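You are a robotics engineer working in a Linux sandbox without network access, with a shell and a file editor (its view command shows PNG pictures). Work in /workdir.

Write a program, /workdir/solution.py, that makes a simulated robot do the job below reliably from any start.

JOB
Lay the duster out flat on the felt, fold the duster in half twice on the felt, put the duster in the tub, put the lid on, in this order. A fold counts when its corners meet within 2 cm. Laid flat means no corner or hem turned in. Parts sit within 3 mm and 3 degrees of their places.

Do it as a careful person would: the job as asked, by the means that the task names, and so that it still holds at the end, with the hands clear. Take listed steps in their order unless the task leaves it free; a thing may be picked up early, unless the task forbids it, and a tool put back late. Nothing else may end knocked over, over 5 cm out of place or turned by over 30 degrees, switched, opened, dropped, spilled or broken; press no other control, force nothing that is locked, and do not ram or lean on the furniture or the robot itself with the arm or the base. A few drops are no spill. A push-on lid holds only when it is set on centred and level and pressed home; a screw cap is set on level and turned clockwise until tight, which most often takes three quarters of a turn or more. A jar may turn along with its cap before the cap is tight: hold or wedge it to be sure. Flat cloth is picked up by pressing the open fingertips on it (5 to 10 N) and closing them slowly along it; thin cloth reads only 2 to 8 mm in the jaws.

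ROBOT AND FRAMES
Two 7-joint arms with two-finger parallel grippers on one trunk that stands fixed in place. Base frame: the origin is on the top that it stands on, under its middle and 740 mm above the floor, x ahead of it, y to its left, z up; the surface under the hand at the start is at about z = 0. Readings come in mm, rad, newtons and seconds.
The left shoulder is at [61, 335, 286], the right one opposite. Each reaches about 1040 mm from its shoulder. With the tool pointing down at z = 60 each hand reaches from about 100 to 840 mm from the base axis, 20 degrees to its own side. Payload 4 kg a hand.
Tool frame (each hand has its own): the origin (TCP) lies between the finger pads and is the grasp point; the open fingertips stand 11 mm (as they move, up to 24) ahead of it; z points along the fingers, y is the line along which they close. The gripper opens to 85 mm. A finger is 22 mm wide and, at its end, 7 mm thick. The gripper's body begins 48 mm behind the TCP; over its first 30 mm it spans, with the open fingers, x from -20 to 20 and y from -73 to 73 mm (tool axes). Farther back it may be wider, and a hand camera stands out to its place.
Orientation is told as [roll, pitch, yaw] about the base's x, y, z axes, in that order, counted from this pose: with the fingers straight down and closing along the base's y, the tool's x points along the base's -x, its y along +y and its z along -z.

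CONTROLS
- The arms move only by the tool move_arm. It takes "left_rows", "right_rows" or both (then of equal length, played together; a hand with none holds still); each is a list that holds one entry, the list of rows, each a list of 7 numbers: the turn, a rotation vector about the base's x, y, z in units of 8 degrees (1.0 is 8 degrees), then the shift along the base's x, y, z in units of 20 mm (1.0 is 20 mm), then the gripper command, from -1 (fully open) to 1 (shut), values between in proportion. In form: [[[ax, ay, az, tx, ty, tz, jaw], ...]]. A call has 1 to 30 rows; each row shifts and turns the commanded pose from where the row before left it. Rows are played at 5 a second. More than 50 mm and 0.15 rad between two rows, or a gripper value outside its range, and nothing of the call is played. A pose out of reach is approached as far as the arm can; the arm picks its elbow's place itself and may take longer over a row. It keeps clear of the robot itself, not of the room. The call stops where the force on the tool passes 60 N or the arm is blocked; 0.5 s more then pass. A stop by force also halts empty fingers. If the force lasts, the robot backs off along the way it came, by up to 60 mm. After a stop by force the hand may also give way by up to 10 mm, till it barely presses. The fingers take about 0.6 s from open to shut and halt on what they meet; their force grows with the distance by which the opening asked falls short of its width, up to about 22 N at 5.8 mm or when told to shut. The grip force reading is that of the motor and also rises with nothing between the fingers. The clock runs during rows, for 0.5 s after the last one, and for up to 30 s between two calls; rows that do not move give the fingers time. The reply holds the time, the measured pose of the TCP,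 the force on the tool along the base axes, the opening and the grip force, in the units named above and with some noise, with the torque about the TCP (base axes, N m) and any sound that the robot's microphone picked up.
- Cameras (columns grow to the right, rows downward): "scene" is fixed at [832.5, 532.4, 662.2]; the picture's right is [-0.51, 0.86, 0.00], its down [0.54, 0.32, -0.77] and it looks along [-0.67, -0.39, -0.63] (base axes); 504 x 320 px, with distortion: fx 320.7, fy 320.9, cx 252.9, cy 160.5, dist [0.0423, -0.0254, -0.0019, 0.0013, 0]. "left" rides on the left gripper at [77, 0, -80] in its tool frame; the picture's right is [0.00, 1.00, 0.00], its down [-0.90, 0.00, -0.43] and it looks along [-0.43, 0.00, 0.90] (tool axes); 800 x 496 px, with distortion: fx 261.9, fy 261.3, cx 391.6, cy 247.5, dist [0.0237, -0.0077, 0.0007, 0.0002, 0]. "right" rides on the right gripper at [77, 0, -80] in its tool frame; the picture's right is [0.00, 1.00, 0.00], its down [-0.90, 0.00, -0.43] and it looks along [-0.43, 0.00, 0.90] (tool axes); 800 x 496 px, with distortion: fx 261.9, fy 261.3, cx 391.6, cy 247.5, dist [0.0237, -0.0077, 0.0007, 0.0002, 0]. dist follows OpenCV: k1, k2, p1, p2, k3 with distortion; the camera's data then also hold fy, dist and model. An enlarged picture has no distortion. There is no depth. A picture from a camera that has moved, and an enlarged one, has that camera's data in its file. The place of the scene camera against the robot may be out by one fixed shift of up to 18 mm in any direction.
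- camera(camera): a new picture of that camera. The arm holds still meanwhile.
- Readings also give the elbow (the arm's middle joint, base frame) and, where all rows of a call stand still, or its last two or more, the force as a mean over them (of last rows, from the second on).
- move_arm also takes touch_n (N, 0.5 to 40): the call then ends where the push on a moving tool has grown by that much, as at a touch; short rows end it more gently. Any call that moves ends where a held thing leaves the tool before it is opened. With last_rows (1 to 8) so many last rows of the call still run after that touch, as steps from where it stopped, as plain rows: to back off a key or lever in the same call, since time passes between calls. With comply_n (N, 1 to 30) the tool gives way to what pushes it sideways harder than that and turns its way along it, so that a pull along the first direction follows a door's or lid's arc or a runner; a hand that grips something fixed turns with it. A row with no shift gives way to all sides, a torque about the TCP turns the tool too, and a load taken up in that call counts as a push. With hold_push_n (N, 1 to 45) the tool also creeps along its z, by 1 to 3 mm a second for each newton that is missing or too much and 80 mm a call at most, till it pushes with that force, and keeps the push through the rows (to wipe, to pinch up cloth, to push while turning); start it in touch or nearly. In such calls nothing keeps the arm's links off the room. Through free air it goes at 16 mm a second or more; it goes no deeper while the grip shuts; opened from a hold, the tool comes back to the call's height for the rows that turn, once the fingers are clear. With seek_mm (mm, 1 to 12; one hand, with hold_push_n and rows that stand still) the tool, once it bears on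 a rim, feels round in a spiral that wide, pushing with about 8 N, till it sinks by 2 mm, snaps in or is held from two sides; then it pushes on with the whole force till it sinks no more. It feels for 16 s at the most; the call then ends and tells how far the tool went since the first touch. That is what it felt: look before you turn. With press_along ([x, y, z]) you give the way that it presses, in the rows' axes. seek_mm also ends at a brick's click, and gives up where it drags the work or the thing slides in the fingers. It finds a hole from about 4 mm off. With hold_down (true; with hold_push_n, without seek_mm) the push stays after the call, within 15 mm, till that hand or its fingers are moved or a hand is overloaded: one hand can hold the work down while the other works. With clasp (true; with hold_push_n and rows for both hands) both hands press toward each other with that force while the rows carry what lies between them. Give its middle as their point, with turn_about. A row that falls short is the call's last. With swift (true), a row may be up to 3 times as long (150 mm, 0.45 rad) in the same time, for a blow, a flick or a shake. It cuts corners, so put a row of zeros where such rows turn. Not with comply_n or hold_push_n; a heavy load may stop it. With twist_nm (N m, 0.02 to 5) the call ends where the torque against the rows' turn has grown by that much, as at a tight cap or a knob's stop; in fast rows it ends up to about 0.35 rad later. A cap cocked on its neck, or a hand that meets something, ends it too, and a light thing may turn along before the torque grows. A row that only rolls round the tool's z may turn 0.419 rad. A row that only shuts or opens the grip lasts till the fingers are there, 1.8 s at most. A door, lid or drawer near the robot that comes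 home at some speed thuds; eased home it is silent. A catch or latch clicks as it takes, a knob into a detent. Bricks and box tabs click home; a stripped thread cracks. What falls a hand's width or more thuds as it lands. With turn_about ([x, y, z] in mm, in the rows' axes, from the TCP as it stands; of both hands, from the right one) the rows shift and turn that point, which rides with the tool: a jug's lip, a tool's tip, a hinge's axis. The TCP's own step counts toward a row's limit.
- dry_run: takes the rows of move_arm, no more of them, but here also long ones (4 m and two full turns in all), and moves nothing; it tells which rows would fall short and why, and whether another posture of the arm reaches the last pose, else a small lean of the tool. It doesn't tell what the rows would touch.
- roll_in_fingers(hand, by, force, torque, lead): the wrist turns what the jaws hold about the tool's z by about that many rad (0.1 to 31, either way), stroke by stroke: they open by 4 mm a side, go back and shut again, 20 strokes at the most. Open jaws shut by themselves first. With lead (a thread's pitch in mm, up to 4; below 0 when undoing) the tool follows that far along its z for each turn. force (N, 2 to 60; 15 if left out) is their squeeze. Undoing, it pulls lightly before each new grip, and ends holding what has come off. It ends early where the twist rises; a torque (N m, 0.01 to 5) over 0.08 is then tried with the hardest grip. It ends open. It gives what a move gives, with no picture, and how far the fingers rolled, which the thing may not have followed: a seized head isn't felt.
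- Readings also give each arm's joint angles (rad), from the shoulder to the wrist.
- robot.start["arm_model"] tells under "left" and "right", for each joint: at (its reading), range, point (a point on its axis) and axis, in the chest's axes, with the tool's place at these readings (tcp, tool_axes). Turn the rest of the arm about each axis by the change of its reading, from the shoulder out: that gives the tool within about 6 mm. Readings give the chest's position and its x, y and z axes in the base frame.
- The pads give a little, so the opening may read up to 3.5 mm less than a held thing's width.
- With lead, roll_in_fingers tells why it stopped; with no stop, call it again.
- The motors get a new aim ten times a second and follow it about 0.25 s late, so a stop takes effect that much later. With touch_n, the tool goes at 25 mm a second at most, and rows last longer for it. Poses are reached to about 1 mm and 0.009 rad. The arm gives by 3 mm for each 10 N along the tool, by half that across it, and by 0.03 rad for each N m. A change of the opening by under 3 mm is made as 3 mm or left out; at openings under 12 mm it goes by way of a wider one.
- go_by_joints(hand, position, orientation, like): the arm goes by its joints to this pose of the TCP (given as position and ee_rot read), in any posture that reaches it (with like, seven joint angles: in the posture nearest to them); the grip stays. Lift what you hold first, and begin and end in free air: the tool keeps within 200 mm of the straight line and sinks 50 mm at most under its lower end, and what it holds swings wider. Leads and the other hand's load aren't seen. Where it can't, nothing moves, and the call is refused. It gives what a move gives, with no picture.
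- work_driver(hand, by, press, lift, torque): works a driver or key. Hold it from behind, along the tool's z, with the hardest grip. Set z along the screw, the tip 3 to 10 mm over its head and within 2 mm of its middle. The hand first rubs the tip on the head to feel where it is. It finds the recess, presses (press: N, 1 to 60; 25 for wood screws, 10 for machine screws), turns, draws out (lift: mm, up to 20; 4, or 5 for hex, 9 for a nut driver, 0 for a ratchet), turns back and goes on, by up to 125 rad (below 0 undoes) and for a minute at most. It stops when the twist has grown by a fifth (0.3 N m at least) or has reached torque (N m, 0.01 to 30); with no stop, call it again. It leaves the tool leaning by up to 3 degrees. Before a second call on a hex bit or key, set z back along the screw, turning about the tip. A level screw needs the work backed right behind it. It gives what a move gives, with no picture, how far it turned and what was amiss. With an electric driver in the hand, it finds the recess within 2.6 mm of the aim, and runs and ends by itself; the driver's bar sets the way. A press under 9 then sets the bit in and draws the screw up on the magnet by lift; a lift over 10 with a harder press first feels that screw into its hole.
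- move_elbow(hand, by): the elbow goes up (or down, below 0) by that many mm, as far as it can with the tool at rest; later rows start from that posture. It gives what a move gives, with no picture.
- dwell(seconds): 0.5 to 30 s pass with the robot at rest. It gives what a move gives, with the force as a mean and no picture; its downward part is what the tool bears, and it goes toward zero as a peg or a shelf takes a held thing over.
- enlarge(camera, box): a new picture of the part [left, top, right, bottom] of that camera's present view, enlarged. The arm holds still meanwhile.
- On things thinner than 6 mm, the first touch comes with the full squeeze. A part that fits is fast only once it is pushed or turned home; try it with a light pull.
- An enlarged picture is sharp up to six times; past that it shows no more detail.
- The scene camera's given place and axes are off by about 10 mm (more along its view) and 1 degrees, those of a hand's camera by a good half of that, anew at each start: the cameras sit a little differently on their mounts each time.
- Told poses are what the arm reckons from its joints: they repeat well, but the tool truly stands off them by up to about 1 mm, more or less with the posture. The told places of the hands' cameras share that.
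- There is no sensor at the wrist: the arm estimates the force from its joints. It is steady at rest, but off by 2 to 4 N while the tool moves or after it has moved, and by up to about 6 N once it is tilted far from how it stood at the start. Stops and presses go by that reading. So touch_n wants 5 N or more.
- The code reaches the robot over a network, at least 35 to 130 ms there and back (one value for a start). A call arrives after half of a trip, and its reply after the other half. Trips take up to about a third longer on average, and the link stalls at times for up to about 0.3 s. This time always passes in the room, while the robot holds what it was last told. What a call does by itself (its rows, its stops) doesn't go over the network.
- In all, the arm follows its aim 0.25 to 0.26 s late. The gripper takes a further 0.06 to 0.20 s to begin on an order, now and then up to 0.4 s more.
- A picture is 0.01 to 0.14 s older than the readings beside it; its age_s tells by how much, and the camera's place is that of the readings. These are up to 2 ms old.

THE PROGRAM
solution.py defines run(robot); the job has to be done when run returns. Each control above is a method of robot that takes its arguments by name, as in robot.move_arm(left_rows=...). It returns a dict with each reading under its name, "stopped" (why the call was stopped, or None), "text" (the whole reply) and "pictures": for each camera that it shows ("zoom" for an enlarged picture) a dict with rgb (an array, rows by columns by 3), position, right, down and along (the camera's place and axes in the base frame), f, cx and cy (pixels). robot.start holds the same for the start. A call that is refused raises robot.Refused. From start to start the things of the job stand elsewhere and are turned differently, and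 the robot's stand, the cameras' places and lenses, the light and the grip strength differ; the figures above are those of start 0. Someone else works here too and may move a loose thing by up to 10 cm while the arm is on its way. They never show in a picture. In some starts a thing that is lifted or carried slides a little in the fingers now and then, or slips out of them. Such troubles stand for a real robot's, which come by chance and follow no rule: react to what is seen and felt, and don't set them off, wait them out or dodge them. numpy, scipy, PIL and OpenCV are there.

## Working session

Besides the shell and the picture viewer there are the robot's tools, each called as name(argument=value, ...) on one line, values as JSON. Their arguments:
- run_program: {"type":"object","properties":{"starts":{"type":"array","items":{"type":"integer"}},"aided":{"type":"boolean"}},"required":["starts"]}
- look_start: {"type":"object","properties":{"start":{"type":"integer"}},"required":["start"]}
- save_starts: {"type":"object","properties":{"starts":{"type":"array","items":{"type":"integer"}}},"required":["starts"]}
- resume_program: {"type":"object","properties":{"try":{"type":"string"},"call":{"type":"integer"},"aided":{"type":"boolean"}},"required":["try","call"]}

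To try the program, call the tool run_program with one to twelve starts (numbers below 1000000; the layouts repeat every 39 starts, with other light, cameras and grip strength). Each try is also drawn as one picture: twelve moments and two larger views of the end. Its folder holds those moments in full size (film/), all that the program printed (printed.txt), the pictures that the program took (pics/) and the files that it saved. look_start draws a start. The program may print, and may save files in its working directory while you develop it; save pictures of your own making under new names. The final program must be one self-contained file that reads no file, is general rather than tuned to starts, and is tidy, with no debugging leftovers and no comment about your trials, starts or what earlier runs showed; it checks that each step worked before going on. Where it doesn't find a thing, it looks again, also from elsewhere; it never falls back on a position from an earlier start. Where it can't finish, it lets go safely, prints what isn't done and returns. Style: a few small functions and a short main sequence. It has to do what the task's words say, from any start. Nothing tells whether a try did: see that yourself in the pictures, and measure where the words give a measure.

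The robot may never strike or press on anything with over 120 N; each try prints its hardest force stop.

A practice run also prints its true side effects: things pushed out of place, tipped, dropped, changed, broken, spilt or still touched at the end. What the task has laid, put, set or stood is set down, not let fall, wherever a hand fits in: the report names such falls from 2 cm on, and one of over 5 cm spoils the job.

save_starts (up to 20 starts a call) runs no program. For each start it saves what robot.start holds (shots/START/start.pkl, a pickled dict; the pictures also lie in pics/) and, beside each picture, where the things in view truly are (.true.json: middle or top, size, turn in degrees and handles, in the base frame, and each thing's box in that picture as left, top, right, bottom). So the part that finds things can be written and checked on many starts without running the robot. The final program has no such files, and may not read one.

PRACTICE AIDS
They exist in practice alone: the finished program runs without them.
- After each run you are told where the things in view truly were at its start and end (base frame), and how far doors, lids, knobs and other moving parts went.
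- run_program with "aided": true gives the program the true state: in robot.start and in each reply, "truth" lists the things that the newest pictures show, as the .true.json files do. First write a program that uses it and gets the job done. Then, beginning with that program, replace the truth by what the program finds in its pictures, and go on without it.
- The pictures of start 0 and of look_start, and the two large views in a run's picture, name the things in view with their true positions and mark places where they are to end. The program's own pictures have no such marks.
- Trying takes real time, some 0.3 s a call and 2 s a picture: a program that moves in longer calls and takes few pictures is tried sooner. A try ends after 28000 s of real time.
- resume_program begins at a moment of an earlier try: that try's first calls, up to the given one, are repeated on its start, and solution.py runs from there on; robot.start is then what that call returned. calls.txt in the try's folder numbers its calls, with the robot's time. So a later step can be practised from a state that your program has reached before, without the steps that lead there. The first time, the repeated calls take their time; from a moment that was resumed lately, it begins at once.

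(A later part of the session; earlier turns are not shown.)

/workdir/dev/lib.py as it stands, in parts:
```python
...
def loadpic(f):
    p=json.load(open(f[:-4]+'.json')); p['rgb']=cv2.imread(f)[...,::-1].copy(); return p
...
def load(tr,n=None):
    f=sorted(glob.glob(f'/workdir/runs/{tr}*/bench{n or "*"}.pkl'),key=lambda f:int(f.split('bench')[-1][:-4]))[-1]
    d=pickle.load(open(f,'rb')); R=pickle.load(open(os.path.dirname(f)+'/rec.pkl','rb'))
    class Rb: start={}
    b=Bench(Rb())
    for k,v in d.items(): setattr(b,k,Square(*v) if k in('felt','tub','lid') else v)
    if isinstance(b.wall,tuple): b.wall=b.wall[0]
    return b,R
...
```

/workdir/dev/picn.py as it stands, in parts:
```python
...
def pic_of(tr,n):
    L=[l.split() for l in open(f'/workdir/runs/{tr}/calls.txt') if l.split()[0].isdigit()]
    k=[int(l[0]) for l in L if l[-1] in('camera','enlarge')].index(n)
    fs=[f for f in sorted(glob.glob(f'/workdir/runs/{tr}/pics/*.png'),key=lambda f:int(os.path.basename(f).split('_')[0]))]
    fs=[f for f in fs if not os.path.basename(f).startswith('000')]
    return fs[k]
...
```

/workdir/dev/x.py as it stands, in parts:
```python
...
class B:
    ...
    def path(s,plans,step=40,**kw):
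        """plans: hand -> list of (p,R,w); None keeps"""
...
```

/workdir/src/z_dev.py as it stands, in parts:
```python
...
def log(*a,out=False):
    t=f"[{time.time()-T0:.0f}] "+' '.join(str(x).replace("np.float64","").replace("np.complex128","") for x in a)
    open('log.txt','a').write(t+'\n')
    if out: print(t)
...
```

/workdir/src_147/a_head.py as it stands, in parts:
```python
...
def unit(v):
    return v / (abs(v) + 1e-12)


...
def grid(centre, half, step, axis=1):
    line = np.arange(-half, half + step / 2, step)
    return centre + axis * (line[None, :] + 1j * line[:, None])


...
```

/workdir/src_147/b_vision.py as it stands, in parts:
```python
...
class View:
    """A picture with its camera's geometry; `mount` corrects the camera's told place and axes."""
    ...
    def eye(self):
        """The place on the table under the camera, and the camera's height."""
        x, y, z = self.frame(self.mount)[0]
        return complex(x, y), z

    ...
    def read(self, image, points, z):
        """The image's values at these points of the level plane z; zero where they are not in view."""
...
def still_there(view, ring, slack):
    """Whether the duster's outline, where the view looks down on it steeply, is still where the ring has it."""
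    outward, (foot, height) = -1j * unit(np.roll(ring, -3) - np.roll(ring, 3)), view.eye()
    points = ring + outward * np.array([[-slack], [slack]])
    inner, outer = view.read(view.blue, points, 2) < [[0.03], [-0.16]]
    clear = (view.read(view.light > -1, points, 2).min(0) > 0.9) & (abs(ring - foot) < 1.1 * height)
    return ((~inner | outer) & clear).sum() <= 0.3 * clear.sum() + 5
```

```bash
cd /workdir; python dev/seq.py 147
```

```text
147_start158 34:26/2d6 87:57/2d3 128:86/2d0 165:94/sw 181:94/sm 229:95/F 269:48[S1]/F!layer 317:48[S1]/F!layer 364:49[S1]/F 396:25[P1 12]
     [tubbed 1 SPREAD 4]
147_start160 52:24/1d10 99:43/2d7 168:67/2d5!the right hand did not 200:66/2d9!noway 236:68/2d6 284:93/sm 301:95/2d3 334:95/F!corner 351:95/F!corner 370:95/2d2 420:95/F 458:49[S1]/F 494:26[P0 25]
     /1p10 532:39/2d4 586:46/2p8 624:60/2d3 661:57/2d5 696:58/2d5!hold 729:57/2d7 774:61/2d4 833:75/2d7!noway 868:73/2d6 911:71/2d3 951:79/2d7 1000:76/2d4 1060:91/sw/sw 1098:91/T/2d0 1129:68/sw 1145:68/2d4 1186:93/sw/sw!the duster caught on a 1223:95/sw/sw 1259:95/2d1 1303:95/sw 1332:95/F 1368:48[S1]/F!layer 1420:50[S1]/F!layer 1470:50[S1]/F 1507:25[P0 14]
     /1p10!hold 1535:25/1d10 1576:42/2d6 1638:35/2d8 1682:61/2d5 EXC SystemError('time limit') [('run', 1
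147_start161 49:25/1d10 114:42/2d2 152:51/2p2!no clear way for the l 173:50/2p3!hold 203:51/2d2 248:36/2p2 288:53/2p3 338:91/2d1 372:95/sm 424:96/F 479:46[S1]/F!layer 519:45[S0]/2p2 570:49/2d3 610:50/2p5 670:45/2p1!none 711:45/2p3 751:46/2p1!hold 788:51/2p0 832:96/sw 849:96/F 888:49[S1]/F 924:26[P0 36]
     /1p14 957:44/2d5 998:89/sw!the duster caught on a 1032:92/sw/sw 1065:92/sm 1099:91/2d2 1135:94/sw/sw/sw 1182:94/T/2d0 1212:67/sw!the duster caught on a 1240:69/2d1 1277:94/sw!the duster caught on a 1306:83/2d2 1354:93/sw!the duster caught on a 1400:95/sw!the duster caught on a 1430:95/2d2 1474:95/sw/sw 1512:95/T/2d0 1548:67/sw 1566:67/2d3 1611:94/sw 1632:96/T/2d0 1672:69/sw!the duster caught on a EXC SystemError('time limit') [('run', 1
147_start165 56:26/1d10 119:42/2d4 162:71/2d1 217:87/2d3 266:93/sw/sw 298:95/T/2d0 335:68/sw 350:68/2d1 391:98/sw 407:97/F 450:48[S1]/F 483:26[P0 31]
     /1p10 517:44/2d6 557:57/2d3 600:90/sw/sw/sw 648:92/sm 699:95/F 739:48[S1]/F!layer 789:48[S1]/F!layer 835:49[S1]/F!layer 884:48[S1]/F!layer 932:49[S1]/F!layer 979:49[S1]/F!layer 1028:51[S0]/2p2 1081:35/2d3 1142:67/2d3 1186:60/2d5 1227:74/2d1!hold 1256:74/2d2 1302:78/2d2 1348:95/sw/sw 1386:96/T/2d0 1429:69/sw 1444:70/2d1 1486:96/sw 1503:97/T/2d0 1541:68/sw 1556:68/2d0!hold 1585:68/2d3 1627:65/2d2 1668:94/sm EXC SystemError('time limit') [('run', 1
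147_start168 37:22/2d3!hold 73:26/1d16 109:32/2d3 150:48/2d2 189:96/sw 205:96/F 248:46[S1]/F 280:25[P0 14]
     /1p10 313:70/2d3 353:75/2d1 394:91/sw/sw 425:94/sm 472:96/F 515:49[S1]/F 549:25[P0 17]
     /1p11 582:67/2d1 621:89/2d2 665:95/sw/sw 697:95/sm 699:96/F 744:46[S1]/F!layer 794:47[S1]/F 826:25[P1 21]
     [tubbed 1 SPREAD 9]
147_start170 34:26/2d4 82:76/2d1 121:89/2d2 155:96/sw 171:96/F 208:48[S1]/F 241:27[P0 43]
     /1p12!slip 266:26/1d10 304:41/2d2 347:91/sw!the duster caught on a 376:94/sw 393:94/2d0 440:94/sw/sw 472:95/F 510:47[S1]/F!layer 560:47[S1]/F!layer 611:48[S0]/2p3 656:52/2d5 701:72/2d4 742:80/2d3 782:91/sw/sw 813:93/T/2d0 849:68/sw 865:67/2d1 908:95/sw!the duster caught on a 938:96/sw 956:96/2d1 1005:94/sw 1022:95/T/2d0 1049:68/sw!the duster caught on a 1080:58/2d1 1121:67/2d1 1159:92/sw/sw 1189:93/T/2d0 1222:68/sw 1238:68/2d1 1288:96/F!tuck 1357:93/sw!the duster caught on a 1388:94/2d4 1427:92/sw!the duster caught on a 1458:93/sw!the duster caught on a 1490:77/2d3 1548:92/sw/sw/sw 1592:94/T/2d0 1628:68/sw!the duster caught on a 1660:69/2d0 EXC SystemError('time limit') [('run', 1
147_start173 37:24/1d10 91:49/2d3 133:63/2d2 168:97/F 206:49[S1]/F!layer 260:49[S1]/F!layer 314:50[S0]/2p3 358:95/sw 379:95/2d0 413:97/F!hold 448:97/F 488:48[S1]/F 521:25[P0 29]
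     /1p10 565:30/2d2 609:52/2d4 648:91/sw/sw 682:94/sm 703:96/F!tuck 773:90/2d1 810:96/sw!no clear way for the l 824:96/sw!no clear way for the l 838:96/2d3 874:95/sw/sw 906:95/sm 937:95/T/2d0 975:67/2d0 1020:94/sw 1037:95/F 1080:45[S0]/2p1 1119:87/2d3 1158:94/sw/sw 1190:95/sm 1225:96/T/2d0 1262:65/sw 1281:66/2d1 1318:94/sw 1339:96/2d1 1373:93/sw 1404:94/sm 1424:95/F!tuck 1494:92/sm 1524:96/F 1566:48[S1]/F!layer 1622:50[S1]/F!layer 1673:50[S1]/F EXC SystemError('time limit') [('run', 1
147_start174 37:24/2d8 83:63/2d3 130:66/2d2 167:71/2d2 206:86/2d1 246:89/sw/sw 277:91/T/2d0 310:68/sw 326:68/2d0 365:96/sw 382:96/F!tuck 457:89/2d0 497:94/sw/sw 526:96/F 568:49[S1]/F!layer 619:48[S1]/F!layer 677:48[S1]/F!layer 732:48[S1]/F 765:25[P1 15]
     [tubbed 1 SPREAD 8]
147_start176 30:23/2d5 83:55/2d1!hold 114:58/2d1 160:25/2d4 200:69/2d2 241:68/2d2 281:91/sw/sw 317:92/T/2d0 351:66/sw 368:67/2d1 410:95/sw/sw!the duster caught on a 457:96/sw 473:97/sm 475:97/2d0 520:97/sw/sw/sw 569:97/sm 586:98/T/2d0 619:69/sw 634:69/2d0!hold 663:67/2d1 713:95/sw/sw 743:96/sm 782:98/F!tuck 867:98/sw 887:98/sm 889:98/2d1 947:97/F 987:45[S0]/2p1!hold 1014:47/2d1 1054:87/2d2 1096:93/sw/sw 1126:93/sm 1166:96/T/2d0 1200:67/2d0 1251:97/F 1300:49[S1]/F 1336:26[P0 22]
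     /1p11 1373:53/2d2 1421:78/2d1 1463:92/sw!the duster caught on a 1494:95/sw!the duster caught on a 1522:95/2d3!slip 1564:88/2d4 1617:87/2d3 1665:91/sw/sw/sw EXC SystemError('time limit') [('run', 1
147_start177 38:23/1d10 88:36/2d0 138:45/2p4 183:30/2d1 224:59/2d3 264:43/2d1 305:89/2d3 346:93/sw/sw/sw!the duster caught on a 402:94/sw 421:80/2d1 461:94/sw 480:93/T!reach 485:93/sw!the duster caught on a 516:95/2d4 554:88/2d1 590:95/sw 609:95/F 647:48[S1]/F 681:25[P1 22]
     [tubbed 1 SPREAD 11]
147_start181 50:25/2d7 111:52/2d3 150:90/sw/sw 181:91/sm 215:96/T/2d0 250:70/sw 268:70/2d0!hold 297:70/2d0 334:96/F 373:49[S1]/F 403:26[P0 26]
     /1p10 437:41/2d2 476:84/2d1 514:94/sw/sw/sw 561:95/T/2d0 594:71/sw!the duster caught on a 624:73/2d2 670:75/2d1 710:71/2d2 746:95/sw!the duster caught on a 779:96/sw 796:97/2d0 837:95/sw!the duster caught on a 869:97/sw/sw 898:97/2d1!hold 928:96/2d1 964:94/sm 1002:97/F 1044:50[S0]/2p1 1086:54/2d3 1122:67/2d1 1159:89/2d1 1203:94/sw/sw 1237:95/F 1278:49[S0]/2p1 1314:88/2d2!slip 1359:47/2d3 1397:59/2d3 1443:95/sw/sw 1475:95/T/2d0 1508:69/sw 1525:69/2d0 1560:96/F!corner 1582:96/sw 1604:97/F 1646:49[S1]/F!layer 1696:49[S1]/F EXC SystemError('time limit') [('run', 1
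147_start182 33:23/2d5 84:63/2d2 128:85/2d0 168:95/sw/sw 199:94/sm 218:93/T!reach 224:93/sw 241:94/sm 289:95/2d5 329:91/sw 345:93/sm 408:93/2d2 447:92/sm 480:70/2d1 519:94/sw 535:95/sm 553:94/T/2d0 588:67/2d0 631:91/sw!the duster caught on a 661:77/2d0 697:93/sw/sw 728:93/sm 786:94/T/2d0 824:67/2d1!slip 865:44/2d5!hold 894:47/2d4 943:60/2d2 986:76/2d2 1026:66/2d0 1065:81/2d1 1111:88/sw/sw/sw 1157:89/T!reach 1163:89/sw!the duster caught on a 1192:88/2d3 1232:81/2d1 1270:54/2d5 1313:66/2d3 1362:87/2d4 1411:89/sw/sw/sw/sw 1472:88/T!reach 1478:88/sw/sw/sw 1523:87/2d6 1568:90/sw/sw/sw!the duster caught on a 1628:91/sw/sw/sw 1673:90/2d1 EXC SystemError('time limit') [('run', 1
```

```bash
cd /workdir; grep -h "caught" runs/147_start*/log.txt | grep hitch: | head -40; for d in runs/147_start*; do grep "hitch: the duster caught" $d/log.txt | awk -v d=$(basename $d) '{printf "%s:%s ", d, $NF}'; done; echo; cat dev/picn.py; grep -h "folded? 297 0" runs/147_start*/log.txt
```

```text
[3524] hitch: the duster caught on a finger ['sweep_corners', 'sweep_out', 'sweep_out', 'shake_off'] 747
[3242] hitch: the duster caught on a finger ['sweep_corners', 'sweep_out', 'sweep_out', 'shake_off'] 608
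[3721] hitch: the duster caught on a finger ['sweep_corners', 'sweep_out', 'sweep_out', 'shake_off'] 738
[3896] hitch: the duster caught on a finger ['sweep_corners', 'sweep_out', 'sweep_out', 'shake_off'] 777
[4099] hitch: the duster caught on a finger ['sweep_corners', 'sweep_out', 'sweep_out', 'shake_off'] 838
[4151] hitch: the duster caught on a finger ['sweep_corners', 'sweep_out', 'sweep_out', 'shake_off'] 856
[4739] hitch: the duster caught on a finger ['sweep_corners', 'sweep_out', 'sweep_out', 'shake_off'] 1018
[1093] hitch: the duster caught on a finger ['sweep_corners', 'sweep_out', 'sweep_out', 'shake_off'] 217
[2718] hitch: the duster caught on a finger ['sweep_corners', 'sweep_out', 'sweep_out', 'shake_off'] 558
[3005] hitch: the duster caught on a finger ['sweep_corners', 'sweep_out', 'sweep_out', 'shake_off'] 642
[3753] hitch: the duster caught on a finger ['sweep_corners', 'sweep_out', 'sweep_out', 'shake_off'] 817
[3895] hitch: the duster caught on a finger ['sweep_corners', 'sweep_out', 'sweep_out', 'shake_off'] 857
[3949] hitch: the duster caught on a finger ['sweep_corners', 'sweep_out', 'sweep_out', 'shake_off'] 875
[4284] hitch: the duster caught on a finger ['sweep_corners', 'sweep_out', 'sweep_out', 'shake_off'] 964
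[1338] hitch: the duster caught on a finger ['sweep_corners', 'sweep_out', 'sweep_out', 'shake_off'] 246
[4016] hitch: the duster caught on a finger ['sweep_corners', 'sweep_out', 'sweep_out', 'shake_off'] 857
[4053] hitch: the duster caught on a finger ['sweep_corners', 'sweep_out', 'sweep_out', 'shake_off'] 875
[1331] hitch: the duster caught on a finger ['sweep_corners', 'sweep_out', 'sweep_out', 'shake_off'] 257
[1636] hitch: the duster caught on a finger ['sweep_corners', 'sweep_out', 'sweep_out', 'shake_off'] 328
[1897] hitch: the duster caught on a finger ['sweep_corners', 'sweep_out', 'sweep_out', 'shake_off'] 362
[2345] hitch: the duster caught on a finger ['sweep_corners', 'sweep_out', 'sweep_out', 'shake_off'] 448
[2552] hitch: the duster caught on a finger ['sweep_corners', 'sweep_out', 'sweep_out', 'shake_off'] 500
[1893] hitch: the duster caught on a finger ['sweep_corners', 'sweep_out', 'sweep_out', 'shake_off'] 383
[3192] hitch: the duster caught on a finger ['sweep_corners', 'sweep_out', 'sweep_out', 'shake_off'] 679
[4252] hitch: the duster caught on a finger ['sweep_corners', 'sweep_out', 'sweep_out', 'shake_off'] 922
147_start160:747 147_start161:608 147_start161:738 147_start161:777 147_start161:838 147_start161:856 147_start161:1018 147_start170:217 147_start170:558 147_start170:642 147_start170:817 147_start170:857 147_start170:875 147_start170:964 147_start176:246 147_start176:857 147_start176:875 147_start177:257 147_start177:328 147_start181:362 147_start181:448 147_start181:500 147_start182:383 147_start182:679 147_start182:922 
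# picn.py TRY:call ... : the pictures of those calls
import sys,glob,json,cv2,numpy as np,os
def pic_of(tr,n):
    L=[l.split() for l in open(f'/workdir/runs/{tr}/calls.txt') if l.split()[0].isdigit()]
    k=[int(l[0]) for l in L if l[-1] in('camera','enlarge')].index(n)
    fs=[f for f in sorted(glob.glob(f'/workdir/runs/{tr}/pics/*.png'),key=lambda f:int(os.path.basename(f).split('_')[0]))]
    fs=[f for f in fs if not os.path.basename(f).startswith('000')]
    return fs[k]
if __name__=='__main__':
    ims=[]
    for a in sys.argv[1:]:
        tr,n=a.split(':'); f=pic_of(tr,int(n)); print(f); im=cv2.resize(cv2.imread(f),(640,397)); cv2.putText(im,a,(3,15),0,0.5,(0,0,255),1); ims.append(im)
    while len(ims)%3: ims.append(ims[0]*0)
    cv2.imwrite('/workdir/view/m.png',np.vstack([np.hstack(ims[i:i+3]) for i in range(0,len(ims),3)]))
[1780]   folded? 297 0 n321 len 148 wid 300 area 1.825 way 48 [294, 17, 279, 17, 290, 282] [(-140, -67), (-136, -83), (141, -53), (153, -57)]
[2984]   folded? 297 0 n589 len 157 wid 316 area 2.052 way 166 [19, 293, 34, 287, 310, 272] [(-168, -28), (-150, -22), (109, -104), (136, -85)]
[1853]   folded? 297 0 n374 len 147 wid 311 area 1.928 way 10 [16, 296, 9, 280, 285, 291] [(-141, -74), (-137, -73), (143, -67), (154, -56)]
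[835]   folded? 297 0 n192 len 152 wid 317 area 2.023 way -172 [296, 23, 293, 36, 315, 273] [(-159, -63), (-139, -74), (134, -78), (156, -50)]
[3069]   folded? 297 0 n645 len 146 wid 304 area 1.822 way -167 [267, 23, 290, 18, 278, 277] [(-140, -72), (-128, -53), (138, -69), (149, -55)]
[2771]   folded? 297 0 n577 len 147 wid 309 area 1.838 way -166 [11, 289, 27, 262, 287, 264] [(-145, -64), (-120, -74), (143, -77), (144, -66)]
[2943]   folded? 297 0 n610 len 154 wid 308 area 2.023 way 47 [289, 11, 289, 15, 296, 282] [(-151, -70), (-144, -76), (138, -77), (145, -65)]
[3480]   folded? 297 0 n749 len 151 wid 306 area 1.971 way 48 [291, 13, 281, 16, 296, 276] [(-150, -72), (-135, -78), (141, -72), (146, -61)]
```

```bash
cd /workdir; grep "crease \|packet\|folded? 297 1" runs/147_start*/log.txt | sed 's/runs.147_start//; s/.log.txt:\[[0-9]*\]//' | cut -c1-210
```

```text
158   folded? 297 1 n154 len 147 wid 303 area 1.951 way 5 [6, 287, 14, 292, 286, 293] [(-149, -47), (-145, -61), (140, -82), (142, -83)]
158   crease MISS n166 w40 s0F11 [('r', 2.0, (0.0)), ('l', 2.0, (0.22))] [(151, -3), (152, -4), (-135, -12), (-140, 2)] -> [(152, 1), (154, 1), (-122, 10), (-110, 8)]
158   folded? 297 1 n184 len 147 wid 304 area 1.944 way 5 [6, 290, 7, 291, 294, 287] [(-155, -49), (-153, -55), (132, -86), (136, -86)]
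158   crease MISS n197 w40 s1F11 [('r', 2.4, (0.0)), ('l', 2.0, (0.22))] [(150, 0), (146, -1), (-144, -7), (-141, -13)] -> [(147, -1), (146, -1), (-113, 0), (-108, -4)]
158   folded? 297 1 n215 len 149 wid 301 area 1.960 way 5 [6, 289, 5, 288, 291, 286] [(-154, -51), (-152, -56), (132, -89), (134, -88)]
158   crease ok n225 w40 s2F7 [('r', 2.8, (0.0)), ('l', 3.2, (0.22))] [(148, 0), (147, -1), (-143, -9), (-140, -13)] -> [(148, 2), (147, 2), (-114, -3), (-110, -6)]
158   packet 1 s2F7 SPREAD 12 [(-7, 0), (-1, -4), (3, 3), (5, 1)]
160   folded? 297 1 n294 len 153 wid 309 area 1.974 way 178 [9, 291, 9, 285, 288, 289] [(-144, -68), (-141, -76), (144, -73), (147, -65)]
160   crease ok n305 w46 s0F11 [('l', 2.9, (0.0)), ('r', 2.5, (0.1))] [(148, -9), (151, -1), (-141, -10), (-137, -18)] -> [(154, -1), (158, 3), (-98, -12), (-95, -18)]
160   packet 0 s0F11 SPREAD 25 [(2, -1), (3, -15), (-5, 5), (-1, 11)]
160   folded? 297 1 n831 len 148 wid 310 area 1.944 way 174 [15, 278, 6, 287, 286, 279] [(-146, -59), (-138, -66), (140, -75), (141, -74)]
160   crease MISS n843 w46 s0F11 [('l', 2.5, (0.0)), ('r', 2.9, (0.1))] [(141, 0), (150, 7), (-137, -16), (-136, -17)] -> [(143, 1), (152, 2), (-95, -19), (-91, -20)]
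160   folded? 297 1 n862 len 149 wid 307 area 2.006 way 174 [17, 287, 13, 294, 299, 282] [(-155, -56), (-143, -61), (138, -80), (144, -77)]
160   crease MISS n874 w40 s1F11 [('l', 2.2, (0.0)), ('r', 3.2, (0.1))] [(144, 3), (156, 8), (-138, -12), (-143, -9)] -> [(141, -1), (153, 2), (-126, 7), (-112, -5)]
160   folded? 297 1 n892 len 149 wid 308 area 2.017 way 174 [12, 287, 10, 296, 292, 291] [(-148, -60), (-143, -63), (144, -77), (148, -70)]
160   crease ok n901 w40 s2F11 [('l', 2.9, (0.0)), ('r', 3.6, (0.1))] [(145, 5), (150, 8), (-146, -5), (-142, -12)] -> [(140, 2), (146, 0), (-115, -2), (-110, -9)]
160   packet 0 s2F11 SPREAD 14 [(-9, 4), (2, -5), (4, 0), (4, 2)]
161   folded? 297 1 n298 len 147 wid 309 area 1.854 way 48 [292, 7, 285, 37, 288, 288] [(-146, -69), (-142, -75), (140, -39), (146, -68)]
161   crease MISS n310 w40 s0F7 [('r', 2.3, (0.0)), ('l', 2.3, (0.34))] [(145, 29), (151, 0), (-140, -22), (-136, -28)] -> [(159, 30), (163, 17), (-113, -11), (-95, -31)]
161   folded? 297 1 n534 len 151 wid 304 area 1.983 way -163 [291, 16, 285, 26, 297, 281] [(-152, -64), (-139, -43), (139, -83), (145, -69)]
161   crease ok n545 w46 s0F11 [('l', 3.6, (0.0)), ('r', 3.6, (0.22))] [(142, 24), (155, 3), (-136, -20), (-142, -7)] -> [(143, 26), (157, 6), (-96, -18), (-98, -10)]
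161   packet 0 s0F11 SPREAD 36 [(-15, -19), (20, -9), (-2, 15), (-2, 14)]
165   folded? 297 1 n248 len 147 wid 310 area 1.948 way 166 [9, 288, 20, 281, 295, 274] [(-146, -72), (-139, -68), (135, -61), (149, -73)]
165   crease ok n259 w46 s0F11 [('l', 3.1, (0.0)), ('r', 3.1, (0.22))] [(141, 7), (155, -5), (-133, -13), (-140, -18)] -> [(143, 12), (163, -1), (-94, -9), (-97, -13)]
165   packet 0 s0F11 SPREAD 31 [(-4, -9), (20, 4), (-10, 2), (-5, 2)]
165   folded? 297 1 n414 len 150 wid 306 area 1.951 way 166 [8, 283, 20, 283, 291, 275] [(-147, -73), (-139, -70), (135, -67), (144, -77)]
165   crease MISS n427 w46 s0F7 [('l', 2.4, (0.0)), ('r', 3.1, (0.22))] [(143, 4), (151, -6), (-132, -17), (-139, -20)] -> [(149, 10), (160, 2), (-88, -16), (-93, -19)]
165   folded? 297 1 n445 len 146 wid 307 area 1.931 way 166 [7, 290, 20, 286, 297, 279] [(-141, -81), (-134, -78), (143, -55), (156, -62)]
165   crease MISS n457 w40 s1F7 [('l', 2.1, (0.0)), ('r', 2.8, (0.22))] [(145, 3), (157, -4), (-134, -12), (-141, -15)] -> [(145, 2), (157, -5), (-121, 7), (-111, -7)]
165   folded? 297 1 n475 len 150 wid 303 area 1.968 way 166 [12, 295, 18, 290, 295, 290] [(-146, -68), (-145, -79), (144, -59), (150, -68)]
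165   crease MISS n485 w46 s2F11 [('l', 2.1, (0.0)), ('r', 2.4, (0.22))] [(145, 7), (151, -1), (-144, -6), (-144, -18)] -> [(147, 4), (151, -4), (-109, -8), (-107, -18)]
165   folded? 297 1 n503 len 148 wid 305 area 1.952 way 166 [9, 289, 21, 286, 288, 287] [(-155, -58), (-155, -49), (130, -76), (131, -90)]
165   crease MISS n514 w46 s3F7 [('l', 2.4, (0.0)), ('r', 3.1, (0.22))] [(142, 9), (145, -4), (-144, -13), (-143, -21)] -> [(146, 12), (149, -1), (-110, -8), (-109, -17)]
165   folded? 297 1 n532 len 146 wid 305 area 1.967 way 166 [7, 293, 19, 287, 298, 283] [(-159, -50), (-154, -47), (126, -82), (136, -91)]
165   crease MISS n542 w40 s4F11 [('l', 2.4, (0.0)), ('r', 3.8, (0.22))] [(142, 8), (153, 2), (-140, -12), (-145, -17)] -> [(144, 10), (154, 4), (-111, -11), (-112, -16)]
165   folded? 297 1 n561 len 150 wid 311 area 1.992 way 166 [12, 291, 20, 288, 298, 281] [(-162, -39), (-153, -31), (120, -98), (133, -85)]
165   crease MISS n571 w46 s5F11 [('l', 2.1, (0.0)), ('r', 2.4, (0.22))] [(145, 5), (154, 21), (-136, -1), (-143, -11)] -> [(150, 9), (159, 25), (-101, 1), (-107, -18)]
168   folded? 297 1 n137 len 146 wid 310 area 1.859 way 15 [285, 5, 282, 6, 288, 279] [(-143, -73), (-138, -70), (141, -67), (145, -72)]
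168   crease ok n147 w40 s0F11 [('r', 5.2, (0.0)), ('l', 1.5, (0.22))] [(149, -9), (146, -5), (-138, -17), (-133, -14)] -> [(152, 4), (149, 5), (-111, 5), (-105, 5)]
168   packet 0 s0F11 SPREAD 14 [(-9, 2), (2, -8), (4, 6), (3, 0)]
168   folded? 297 1 n283 len 150 wid 306 area 1.975 way 13 [289, 11, 287, 3, 290, 286] [(-145, -70), (-145, -59), (141, -79), (144, -78)]
168   crease ok n294 w46 s0F7 [('r', 4.0, (0.0)), ('l', 1.2, (0.22))] [(149, -7), (146, -8), (-140, -4), (-139, -15)] -> [(151, -3), (149, -7), (-106, 4), (-98, -5)]
168   packet 0 s0F7 SPREAD 17 [(-5, -1), (5, -2), (6, -4), (-6, 8)]
168   folded? 297 1 n409 len 144 wid 308 area 1.878 way 17 [4, 281, 7, 281, 285, 278] [(-143, -79), (-139, -72), (138, -61), (141, -62)]
168   crease MISS n422 w40 s0F7 [('r', 2.0, (0.0)), ('l', 2.8, (0.22))] [(139, -2), (143, -3), (-138, -11), (-142, -18)] -> [(140, 3), (144, -1), (-116, -5), (-112, -13)]
168   folded? 297 1 n440 len 148 wid 307 area 1.914 way 17 [5, 286, 11, 292, 288, 291] [(-153, -52), (-149, -62), (137, -76), (138, -73)]
168   crease ok n451 w46 s1F11 [('r', 2.8, (0.0)), ('l', 2.8, (0.22))] [(147, 1), (148, 4), (-144, -2), (-139, -11)] -> [(147, 2), (148, 4), (-113, -2), (-107, -11)]
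168   packet 1 s1F11 SPREAD 21 [(-12, 6), (1, -3), (7, -3), (5, 0)]
170   folded? 297 1 n121 len 148 wid 309 area 1.954 way 15 [291, 11, 288, 10, 292, 287] [(-145, -74), (-144, -63), (142, -69), (147, -69)]
170   crease ok n132 w46 s0F11 [('r', 3.6, (0.0)), ('l', 2.8, (0.22))] [(145, 1), (149, 1), (-141, -3), (-142, -14)] -> [(159, 16), (165, 12), (-96, -10), (-95, -18)]
170   packet 0 s0F11 SPREAD 43 [(-7, -23), (19, -12), (-7, 15), (-5, 20)]
170   folded? 297 1 n314 len 149 wid 308 area 1.891 way 10 [11, 284, 9, 275, 281, 277] [(-146, -53), (-139, -48), (133, -86), (136, -75)]
170   crease MISS n326 w46 s0F11 [('r', 2.4, (0.0)), ('l', 4.8, (0.22))] [(146, -5), (149, 6), (-135, -3), (-127, 2)] -> [(153, 5), (157, 12), (-100, 4), (-95, 13)]
170   folded? 297 1 n344 len 145 wid 309 area 1.908 way 10 [16, 293, 7, 277, 281, 289] [(-145, -61), (-141, -56), (135, -81), (148, -71)]
170   crease MISS n356 w40 s1F7 [('r', 2.0, (0.0)), ('l', 2.8, (0.22))] [(144, -10), (156, 1), (-137, -8), (-133, -2)] -> [(142, -9), (156, 3), (-107, -4), (-87, -4)]
173   folded? 297 1 n125 len 156 wid 307 area 1.971 way -172 [289, 34, 292, 17, 303, 277] [(-154, -38), (-141, -68), (135, -79), (148, -67)]
173   crease MISS n139 w40 s0F7 [('l', 2.0, (0.0)), ('r', 2.4, (0.22))] [(159, 27), (146, -3), (-143, -8), (-131, -20)] -> [(161, 25), (152, -2), (-126, 14), (-97, -10)]
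173   folded? 297 1 n158 len 151 wid 308 area 1.993 way -172 [296, 16, 290, 24, 305, 281] [(-154, -61), (-145, -74), (136, -78), (151, -59)]
173   crease MISS n173 w46 s1F7 [('l', 2.0, (0.0)), ('r', 2.4, (0.22))] [(158, 10), (149, -3), (-147, -4), (-132, -21)] -> [(156, 11), (146, 0), (-130, 19), (-93, -13)]
173   folded? 297 1 n299 len 144 wid 308 area 1.924 way -167 [9, 282, 2, 290, 290, 282] [(-150, -53), (-142, -56), (139, -77), (140, -75)]
173   crease ok n312 w46 s0F11 [('l', 3.5, (0.0)), ('r', 3.5, (0.22))] [(145, 6), (153, 10), (-137, -9), (-137, -11)] -> [(140, 0), (151, 5), (-112, 2), (-109, -17)]
173   packet 0 s0F11 SPREAD 29 [(-15, 9), (3, -12), (6, -10), (6, 12)]
173   folded? 297 1 n913 len 151 wid 314 area 1.954 way -170 [18, 280, 3, 282, 279, 282] [(-133, -68), (-132, -85), (146, -64), (149, -66)]
173   crease MISS n929 w46 s0F11 [('l', 2.4, (0.0)), ('r', 4.0, (0.22))] [(144, 10), (144, -7), (-138, -16), (-135, -15)] -> [(153, 20), (146, 1), (-110, -2), (-110, 2)]
173   folded? 297 1 n947 len 150 wid 307 area 2.005 way -170 [14, 290, 11, 292, 291, 291] [(-141, -69), (-140, -82), (149, -53), (150, -61)]
173   crease MISS n962 w46 s1F7 [('l', 2.4, (0.0)), ('r', 3.3, (0.22))] [(150, 15), (150, 2), (-141, -9), (-140, -1)] -> [(149, 18), (149, 5), (-97, -16), (-93, -12)]
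173   folded? 297 1 n981 len 148 wid 307 area 2.003 way -170 [12, 292, 9, 296, 301, 288] [(-149, -73), (-140, -68), (147, -67), (152, -60)]
173   crease MISS n993 w46 s2F11 [('l', 2.4, (0.0)), ('r', 3.3, (0.22))] [(146, 9), (154, 4), (-141, -9), (-146, -2)] -> [(141, 6), (148, 1), (-109, -2), (-108, 1)]
174   folded? 297 1 n313 len 152 wid 308 area 1.965 way 15 [289, 6, 289, 9, 286, 292] [(-143, -70), (-140, -78), (146, -73), (149, -72)]
174   crease MISS n326 w40 s0F7 [('r', 2.4, (0.0)), ('l', 3.5, (0.22))] [(149, -6), (152, -5), (-137, -20), (-140, -11)] -> [(149, -6), (154, -4), (-128, 3), (-112, -3)]
174   folded? 297 1 n344 len 146 wid 303 area 1.953 way 15 [293, 6, 291, 6, 297, 288] [(-153, -69), (-147, -67), (141, -76), (144, -74)]
174   crease MISS n357 w40 s1F11 [('r', 2.1, (0.0)), ('l', 3.1, (0.22))] [(151, 1), (147, -2), (-146, -16), (-140, -14)] -> [(146, 0), (143, -2), (-114, -15), (-108, -14)]
174   folded? 297 1 n377 len 146 wid 302 area 1.953 way 15 [293, 8, 292, 3, 295, 290] [(-152, -68), (-149, -67), (141, -78), (143, -75)]
174   crease MISS n388 w40 s2F7 [('r', 2.1, (0.0)), ('l', 2.4, (0.22))] [(150, 2), (149, -2), (-145, -16), (-142, -15)] -> [(150, 1), (150, 0), (-111, -19), (-106, -18)]
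174   folded? 297 1 n408 len 146 wid 304 area 1.945 way 15 [294, 6, 290, 2, 292, 292] [(-151, -69), (-150, -67), (140, -78), (142, -78)]
174   crease ok n417 w46 s3F7 [('r', 2.8, (0.0)), ('l', 3.1, (0.22))] [(148, -1), (150, -1), (-143, -18), (-142, -16)] -> [(149, 2), (152, 1), (-110, -9), (-109, -7)]
174   packet 1 s3F7 SPREAD 15 [(-9, 2), (-1, -3), (6, 4), (5, -2)]
176   folded? 297 1 n755 len 149 wid 307 area 1.993 way -162 [4, 289, 5, 291, 293, 287] [(-144, -79), (-143, -74), (144, -76), (148, -75)]
176   crease ok n769 w40 s0F7 [('l', 3.6, (0.0)), ('r', 2.9, (0.34))] [(150, -5), (148, 0), (-143, -16), (-139, -17)] -> [(149, -9), (148, -4), (-115, -12), (-110, -11)]
176   packet 0 s0F7 SPREAD 22 [(-14, 6), (2, -6), (8, 2), (4, -3)]
177   folded? 297 1 n411 len 149 wid 306 area 1.956 way -169 [5, 287, 29, 290, 284, 294] [(-152, -38), (-149, -67), (135, -82), (138, -84)]
177   crease ok n422 w40 s0F11 [('l', 2.6, (0.0)), ('r', 3.2, (0.34))] [(154, 24), (149, -5), (-138, -18), (-134, -17)] -> [(145, 15), (145, -12), (-115, -15), (-100, -22)]
177   packet 1 s0F11 SPREAD 22 [(-15, -1), (2, 0), (7, 3), (7, -2)]
181   folded? 297 1 n224 len 149 wid 308 area 1.964 way 47 [290, 9, 287, 28, 295, 282] [(-149, -67), (-144, -73), (138, -74), (145, -47)]
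181   crease ok n234 w46 s0F11 [('r', 4.5, (0.0)), ('l', 2.8, (0.46))] [(152, 24), (146, -4), (-141, -16), (-136, -22)] -> [(152, 15), (146, -6), (-109, -14), (-95, -18)]
181   packet 0 s0F11 SPREAD 26 [(2, -13), (4, -2), (4, 5), (-11, 10)]
181   folded? 297 1 n963 len 152 wid 306 area 1.970 way -167 [291, 10, 280, 18, 284, 287] [(-138, -89), (-135, -71), (145, -64), (152, -62)]
181   crease MISS n975 w46 s0F11 [('l', 2.1, (0.0)), ('r', 2.4, (0.22))] [(147, 12), (152, -6), (-139, -17), (-133, -19)] -> [(149, 11), (149, -10), (-110, -5), (-108, -4)]
181   folded? 297 1 n994 len 148 wid 301 area 1.966 way -167 [290, 6, 288, 12, 287, 292] [(-132, -87), (-129, -97), (154, -48), (157, -49)]
```

```bash
cd /workdir; python - <<'E'
import sys,glob,cv2,numpy as np
sys.path.insert(0,'dev')
from picn import pic_of
L="147_start160:747 147_start161:608 147_start161:738 147_start161:777 147_start161:838 147_start161:856 147_start161:1018 147_start170:217 147_start170:558 147_start170:642 147_start170:817 147_start170:857 147_start170:875 147_start170:964 147_start176:246 147_start176:857 147_start176:875 147_start177:257 147_start177:328 147_start181:362 147_start181:448 147_start181:500 147_start182:383 147_start182:679 147_start182:922".split()
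ims=[]
for a in L:
    tr,n=a.split(':'); n=int(n)
    C=[l.split() for l in open(f'runs/{tr}/calls.txt') if l.split()[0].isdigit()]
    m=max(int(l[0]) for l in C if l[-1] in('camera','enlarge') and int(l[0])<=n)
    im=cv2.resize(cv2.imread(pic_of(tr,m)),(400,248)); cv2.putText(im,f'{tr[-3:]}:{m}',(3,15),0,0.5,(0,0,255),1); ims.append(im)
cv2.imwrite('view/m.png',np.vstack([np.hstack(ims[i:i+5]) for i in range(0,25,5)]))
E
```

```text
(no output)
```

View /workdir/view/m.png

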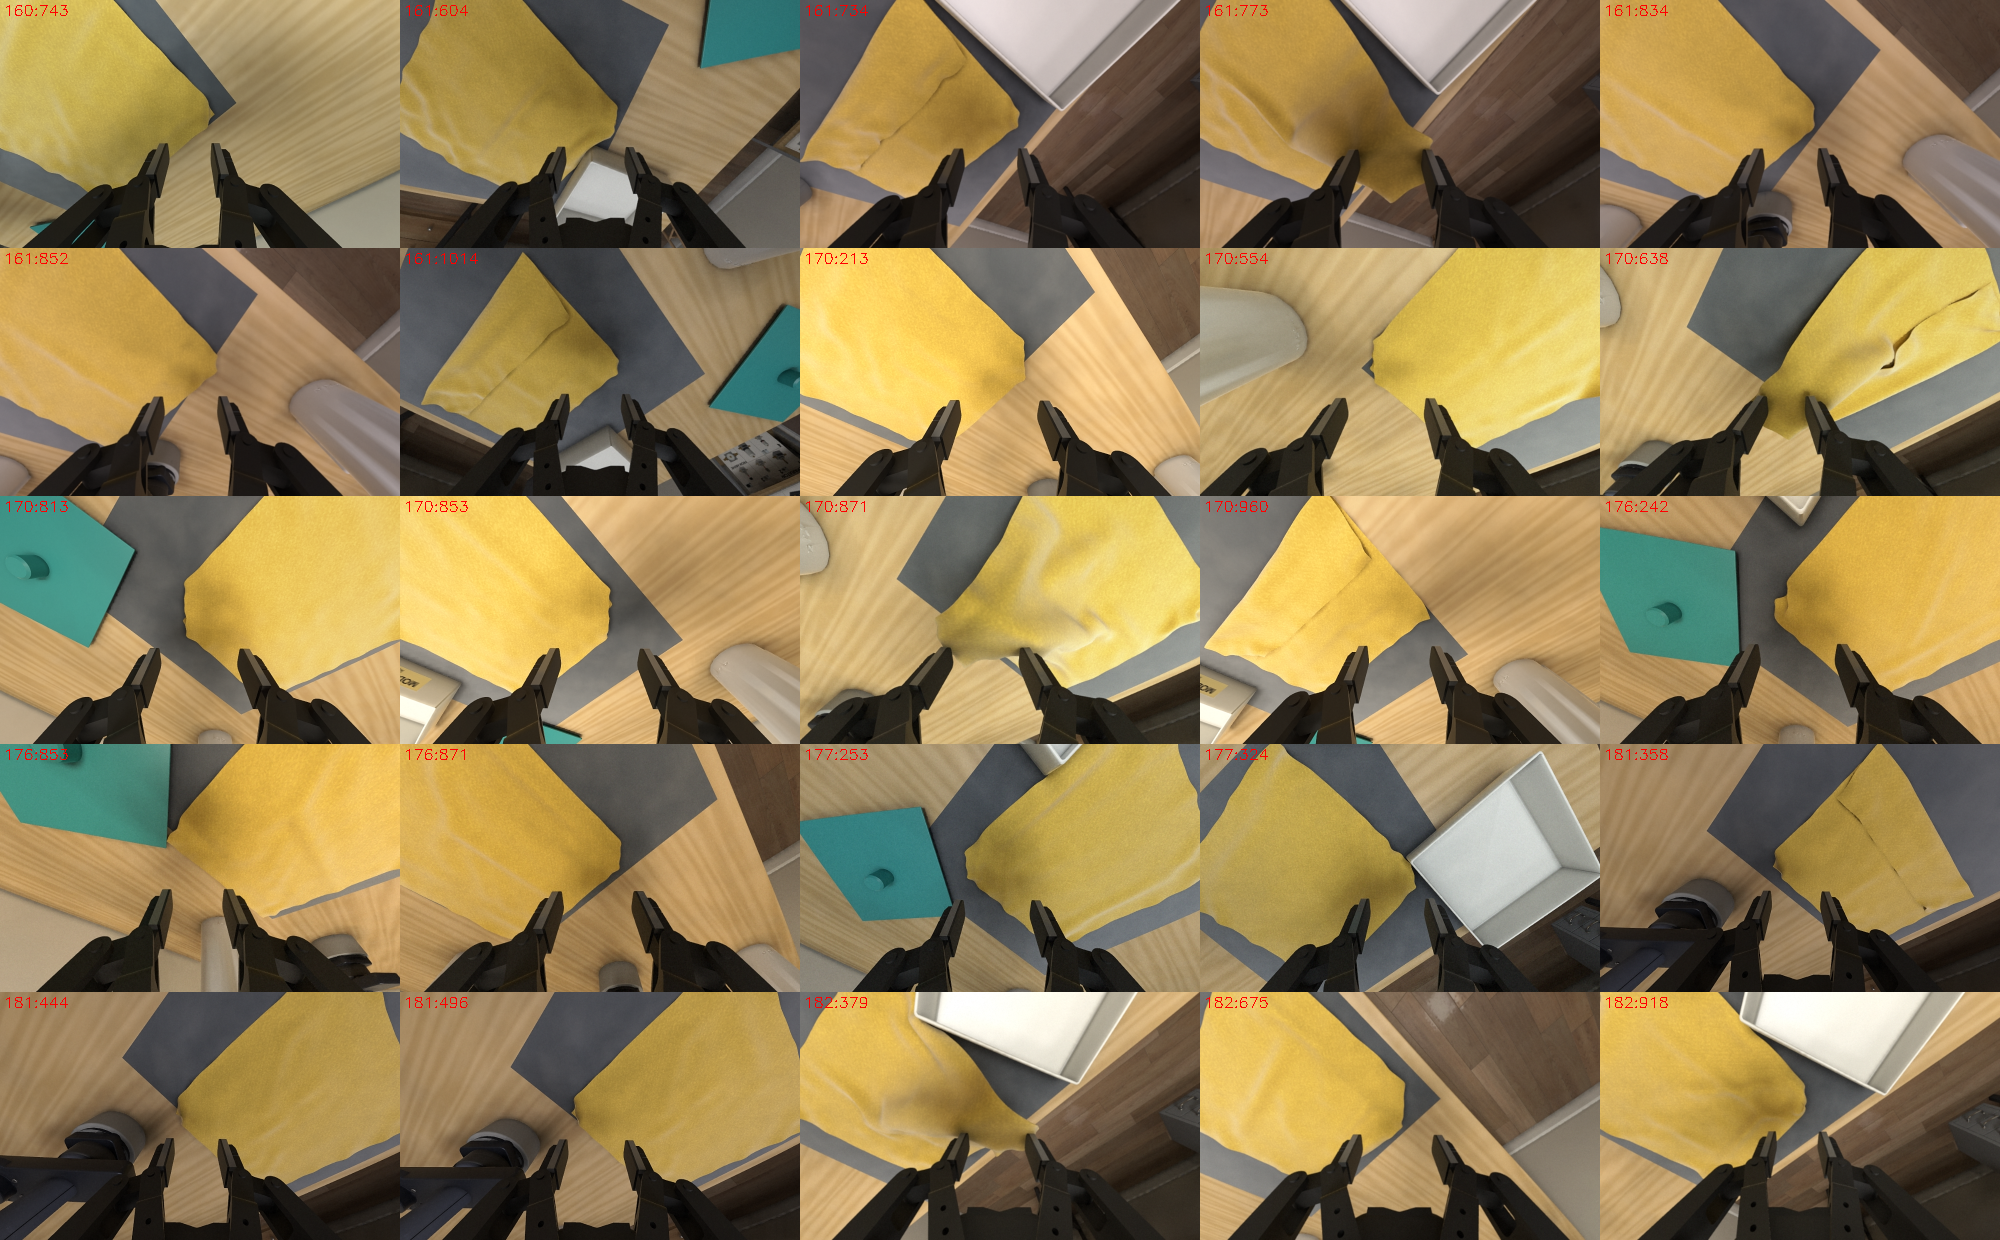

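```bash
cd /workdir; cat dev/lib.py | head -40; cat > dev/hook.py <<'E'
import sys,glob,cv2,pickle,re,numpy as np
sys.path.insert(0,'dev')
from picn import pic_of
from lib import *
exec(''.join(open(f'src/{n}.py').read() for n in 'a_head b_vision'.split()))
TRUE={('161',773),('170',638),('170',871),('182',379)}
out=[]
for d in sorted(glob.glob('runs/147_start*')):
    tr=d[5:]; R=pickle.load(open(d+'/rec.pkl','rb'))
    C=[l.split() for l in open(d+'/calls.txt') if l.split()[0].isdigit()]
    cams=[int(l[0]) for l in C if l[-1] in('camera',)]
    txt=open(d+'/log.txt').read()
    for m in re.finditer(r'sweep n (\d+) (\d+)\n(.*\n)(.*\n)',txt):
        n=int(m[1]); k=[c for c in cams if n<c<n+14]
        if not k or 'no clear' in m[3]+m[4]: continue
        k=k[0]; r=[x for x in R if x['n']<=n][-1]; ring=r['ring']
        B=pickle.load(open(d+f"/bench{r['n']}.pkl",'rb')) if glob.glob(d+f"/bench{r['n']}.pkl") else None
        if B is None: continue
        f=pic_of(tr,k); hand='left' if 'left' in f else 'right'
        v=View(loadpic(f),B['mounts'].get(hand,np.zeros(6)))
        outward,(foot,height)=-1j*unit(np.roll(ring,-3)-np.roll(ring,3)),v.eye()
        slack=14 if hand in B['mounts'] else 24
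        P=ring+outward*np.array([[-slack],[slack]])
        inner,outer=v.read(v.blue,P,2)<[[0.03],[-0.16]]
        clear=(v.read(v.light>-1,P,2).min(0)>0.9)&(abs(ring-foot)<1.1*height)
        G=grid(foot,220,3); M=(v.read(v.blue,G,2)<-0.16)&(v.read(v.warm,G,2)>0.5)
        cont=np.float32(np.c_[ring.real,ring.imag]); D=np.array([cv2.pointPolygonTest(cont,(p.real,p.imag),True) for p in G[M]])
        M2=M.copy(); M2[M]=D<-25; M3=cv2.morphologyEx(np.uint8(M2),cv2.MORPH_OPEN,np.ones((3,3)))
        out.append((tr[-3:],k,int((tr[-3:],k) in TRUE),int(not still_there(v,ring,slack)),hand in B['mounts'],int(clear.sum()),int((~inner&clear).sum()),int((outer&clear).sum()),int(M2.sum()*9),int(M3.sum()*9),f))
pickle.dump(out,open('/tmp/hook.pkl','wb'))
print(len(out))
for o in sorted(out,key=lambda o:-o[9])[:25]: print(o[:-1])
print()
for o in out:
    if o[3]: print(o[:-1])
E
time python dev/hook.py
```

```text
import pickle,json,time,glob,os,sys
exec(''.join(open(f).read() for f in sorted(glob.glob('/workdir/src/[a-f]_*.py'))))
def loadpic(f):
    p=json.load(open(f[:-4]+'.json')); p['rgb']=cv2.imread(f)[...,::-1].copy(); return p
def sq(q): return None if not q else f'({q.at.real:.1f},{q.at.imag:.1f} {np.degrees(np.angle(q.axis)):.1f} {q.side:.1f})'
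def load(tr,n=None):
    f=sorted(glob.glob(f'/workdir/runs/{tr}*/bench{n or "*"}.pkl'),key=lambda f:int(f.split('bench')[-1][:-4]))[-1]
    d=pickle.load(open(f,'rb')); R=pickle.load(open(os.path.dirname(f)+'/rec.pkl','rb'))
    class Rb: start={}
    b=Bench(Rb())
    for k,v in d.items(): setattr(b,k,Square(*v) if k in('felt','tub','lid') else v)
    if isinstance(b.wall,tuple): b.wall=b.wall[0]
    return b,R
def fmt(p): return f'({p.at.real:.0f},{p.at.imag:.0f},{p.z:.0f} y{np.degrees(p.yaw):.0f} l{np.degrees(abs(p.lean)):.0f})'
def fmts(P): return ' '.join(h[0]+fmt(p) for h,p in P.items())
102
('161', 773, 1, 1, True, 99, 0, 78, 9756, 9684)
('170', 871, 1, 1, False, 138, 0, 106, 8982, 8550)
('170', 638, 1, 1, False, 97, 0, 48, 8379, 8253)
('177', 271, 0, 0, True, 105, 0, 33, 6012, 5976)
('182', 379, 1, 1, True, 107, 7, 41, 3789, 3717)
('170', 213, 0, 1, True, 143, 0, 143, 1989, 1188)
('170', 554, 0, 1, False, 141, 1, 86, 801, 594)
('170', 960, 0, 1, True, 205, 65, 121, 711, 513)
('161', 734, 0, 1, True, 188, 56, 129, 405, 324)
('181', 358, 0, 1, False, 187, 45, 66, 468, 216)
('176', 853, 0, 1, True, 118, 0, 118, 369, 171)
('161', 852, 0, 1, True, 140, 10, 140, 306, 135)
('161', 1014, 0, 1, True, 227, 42, 112, 225, 81)
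('181', 496, 0, 1, False, 146, 0, 72, 945, 81)
('158', 103, 0, 0, True, 153, 0, 0, 0, 0)
('160', 670, 0, 0, True, 131, 0, 5, 27, 0)
('160', 710, 0, 0, True, 214, 0, 0, 0, 0)
('160', 743, 0, 1, True, 148, 0, 132, 0, 0)
('160', 762, 0, 0, True, 91, 0, 0, 252, 0)
('160', 770, 0, 0, True, 150, 0, 0, 9, 0)
('160', 805, 0, 0, True, 76, 0, 0, 9, 0)
('161', 511, 0, 0, True, 143, 0, 0, 0, 0)
('161', 604, 0, 1, True, 161, 17, 119, 360, 0)
('161', 623, 0, 0, True, 156, 20, 0, 0, 0)
('161', 631, 0, 0, True, 143, 0, 0, 0, 0)

('160', 743, 0, 1, True, 148, 0, 132, 0, 0)
('161', 604, 0, 1, True, 161, 17, 119, 360, 0)
('161', 734, 0, 1, True, 188, 56, 129, 405, 324)
('161', 773, 1, 1, True, 99, 0, 78, 9756, 9684)
('161', 852, 0, 1, True, 140, 10, 140, 306, 135)
('161', 1014, 0, 1, True, 227, 42, 112, 225, 81)
('170', 213, 0, 1, True, 143, 0, 143, 1989, 1188)
('170', 554, 0, 1, False, 141, 1, 86, 801, 594)
('170', 638, 1, 1, False, 97, 0, 48, 8379, 8253)
('170', 813, 0, 1, True, 147, 0, 111, 0, 0)
('170', 853, 0, 1, True, 144, 0, 124, 27, 0)
('170', 871, 1, 1, False, 138, 0, 106, 8982, 8550)
('170', 960, 0, 1, True, 205, 65, 121, 711, 513)
('176', 853, 0, 1, True, 118, 0, 118, 369, 171)
('176', 871, 0, 1, True, 133, 0, 133, 360, 0)
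('177', 324, 0, 1, True, 211, 5, 112, 18, 0)
('181', 358, 0, 1, False, 187, 45, 66, 468, 216)
('181', 444, 0, 1, False, 135, 0, 73, 261, 0)
('181', 496, 0, 1, False, 146, 0, 72, 945, 81)
('182', 379, 1, 1, True, 107, 7, 41, 3789, 3717)
('182', 675, 0, 1, True, 144, 2, 120, 0, 0)
real	0m6.091s
user	0m5.860s
sys	0m0.258s
```

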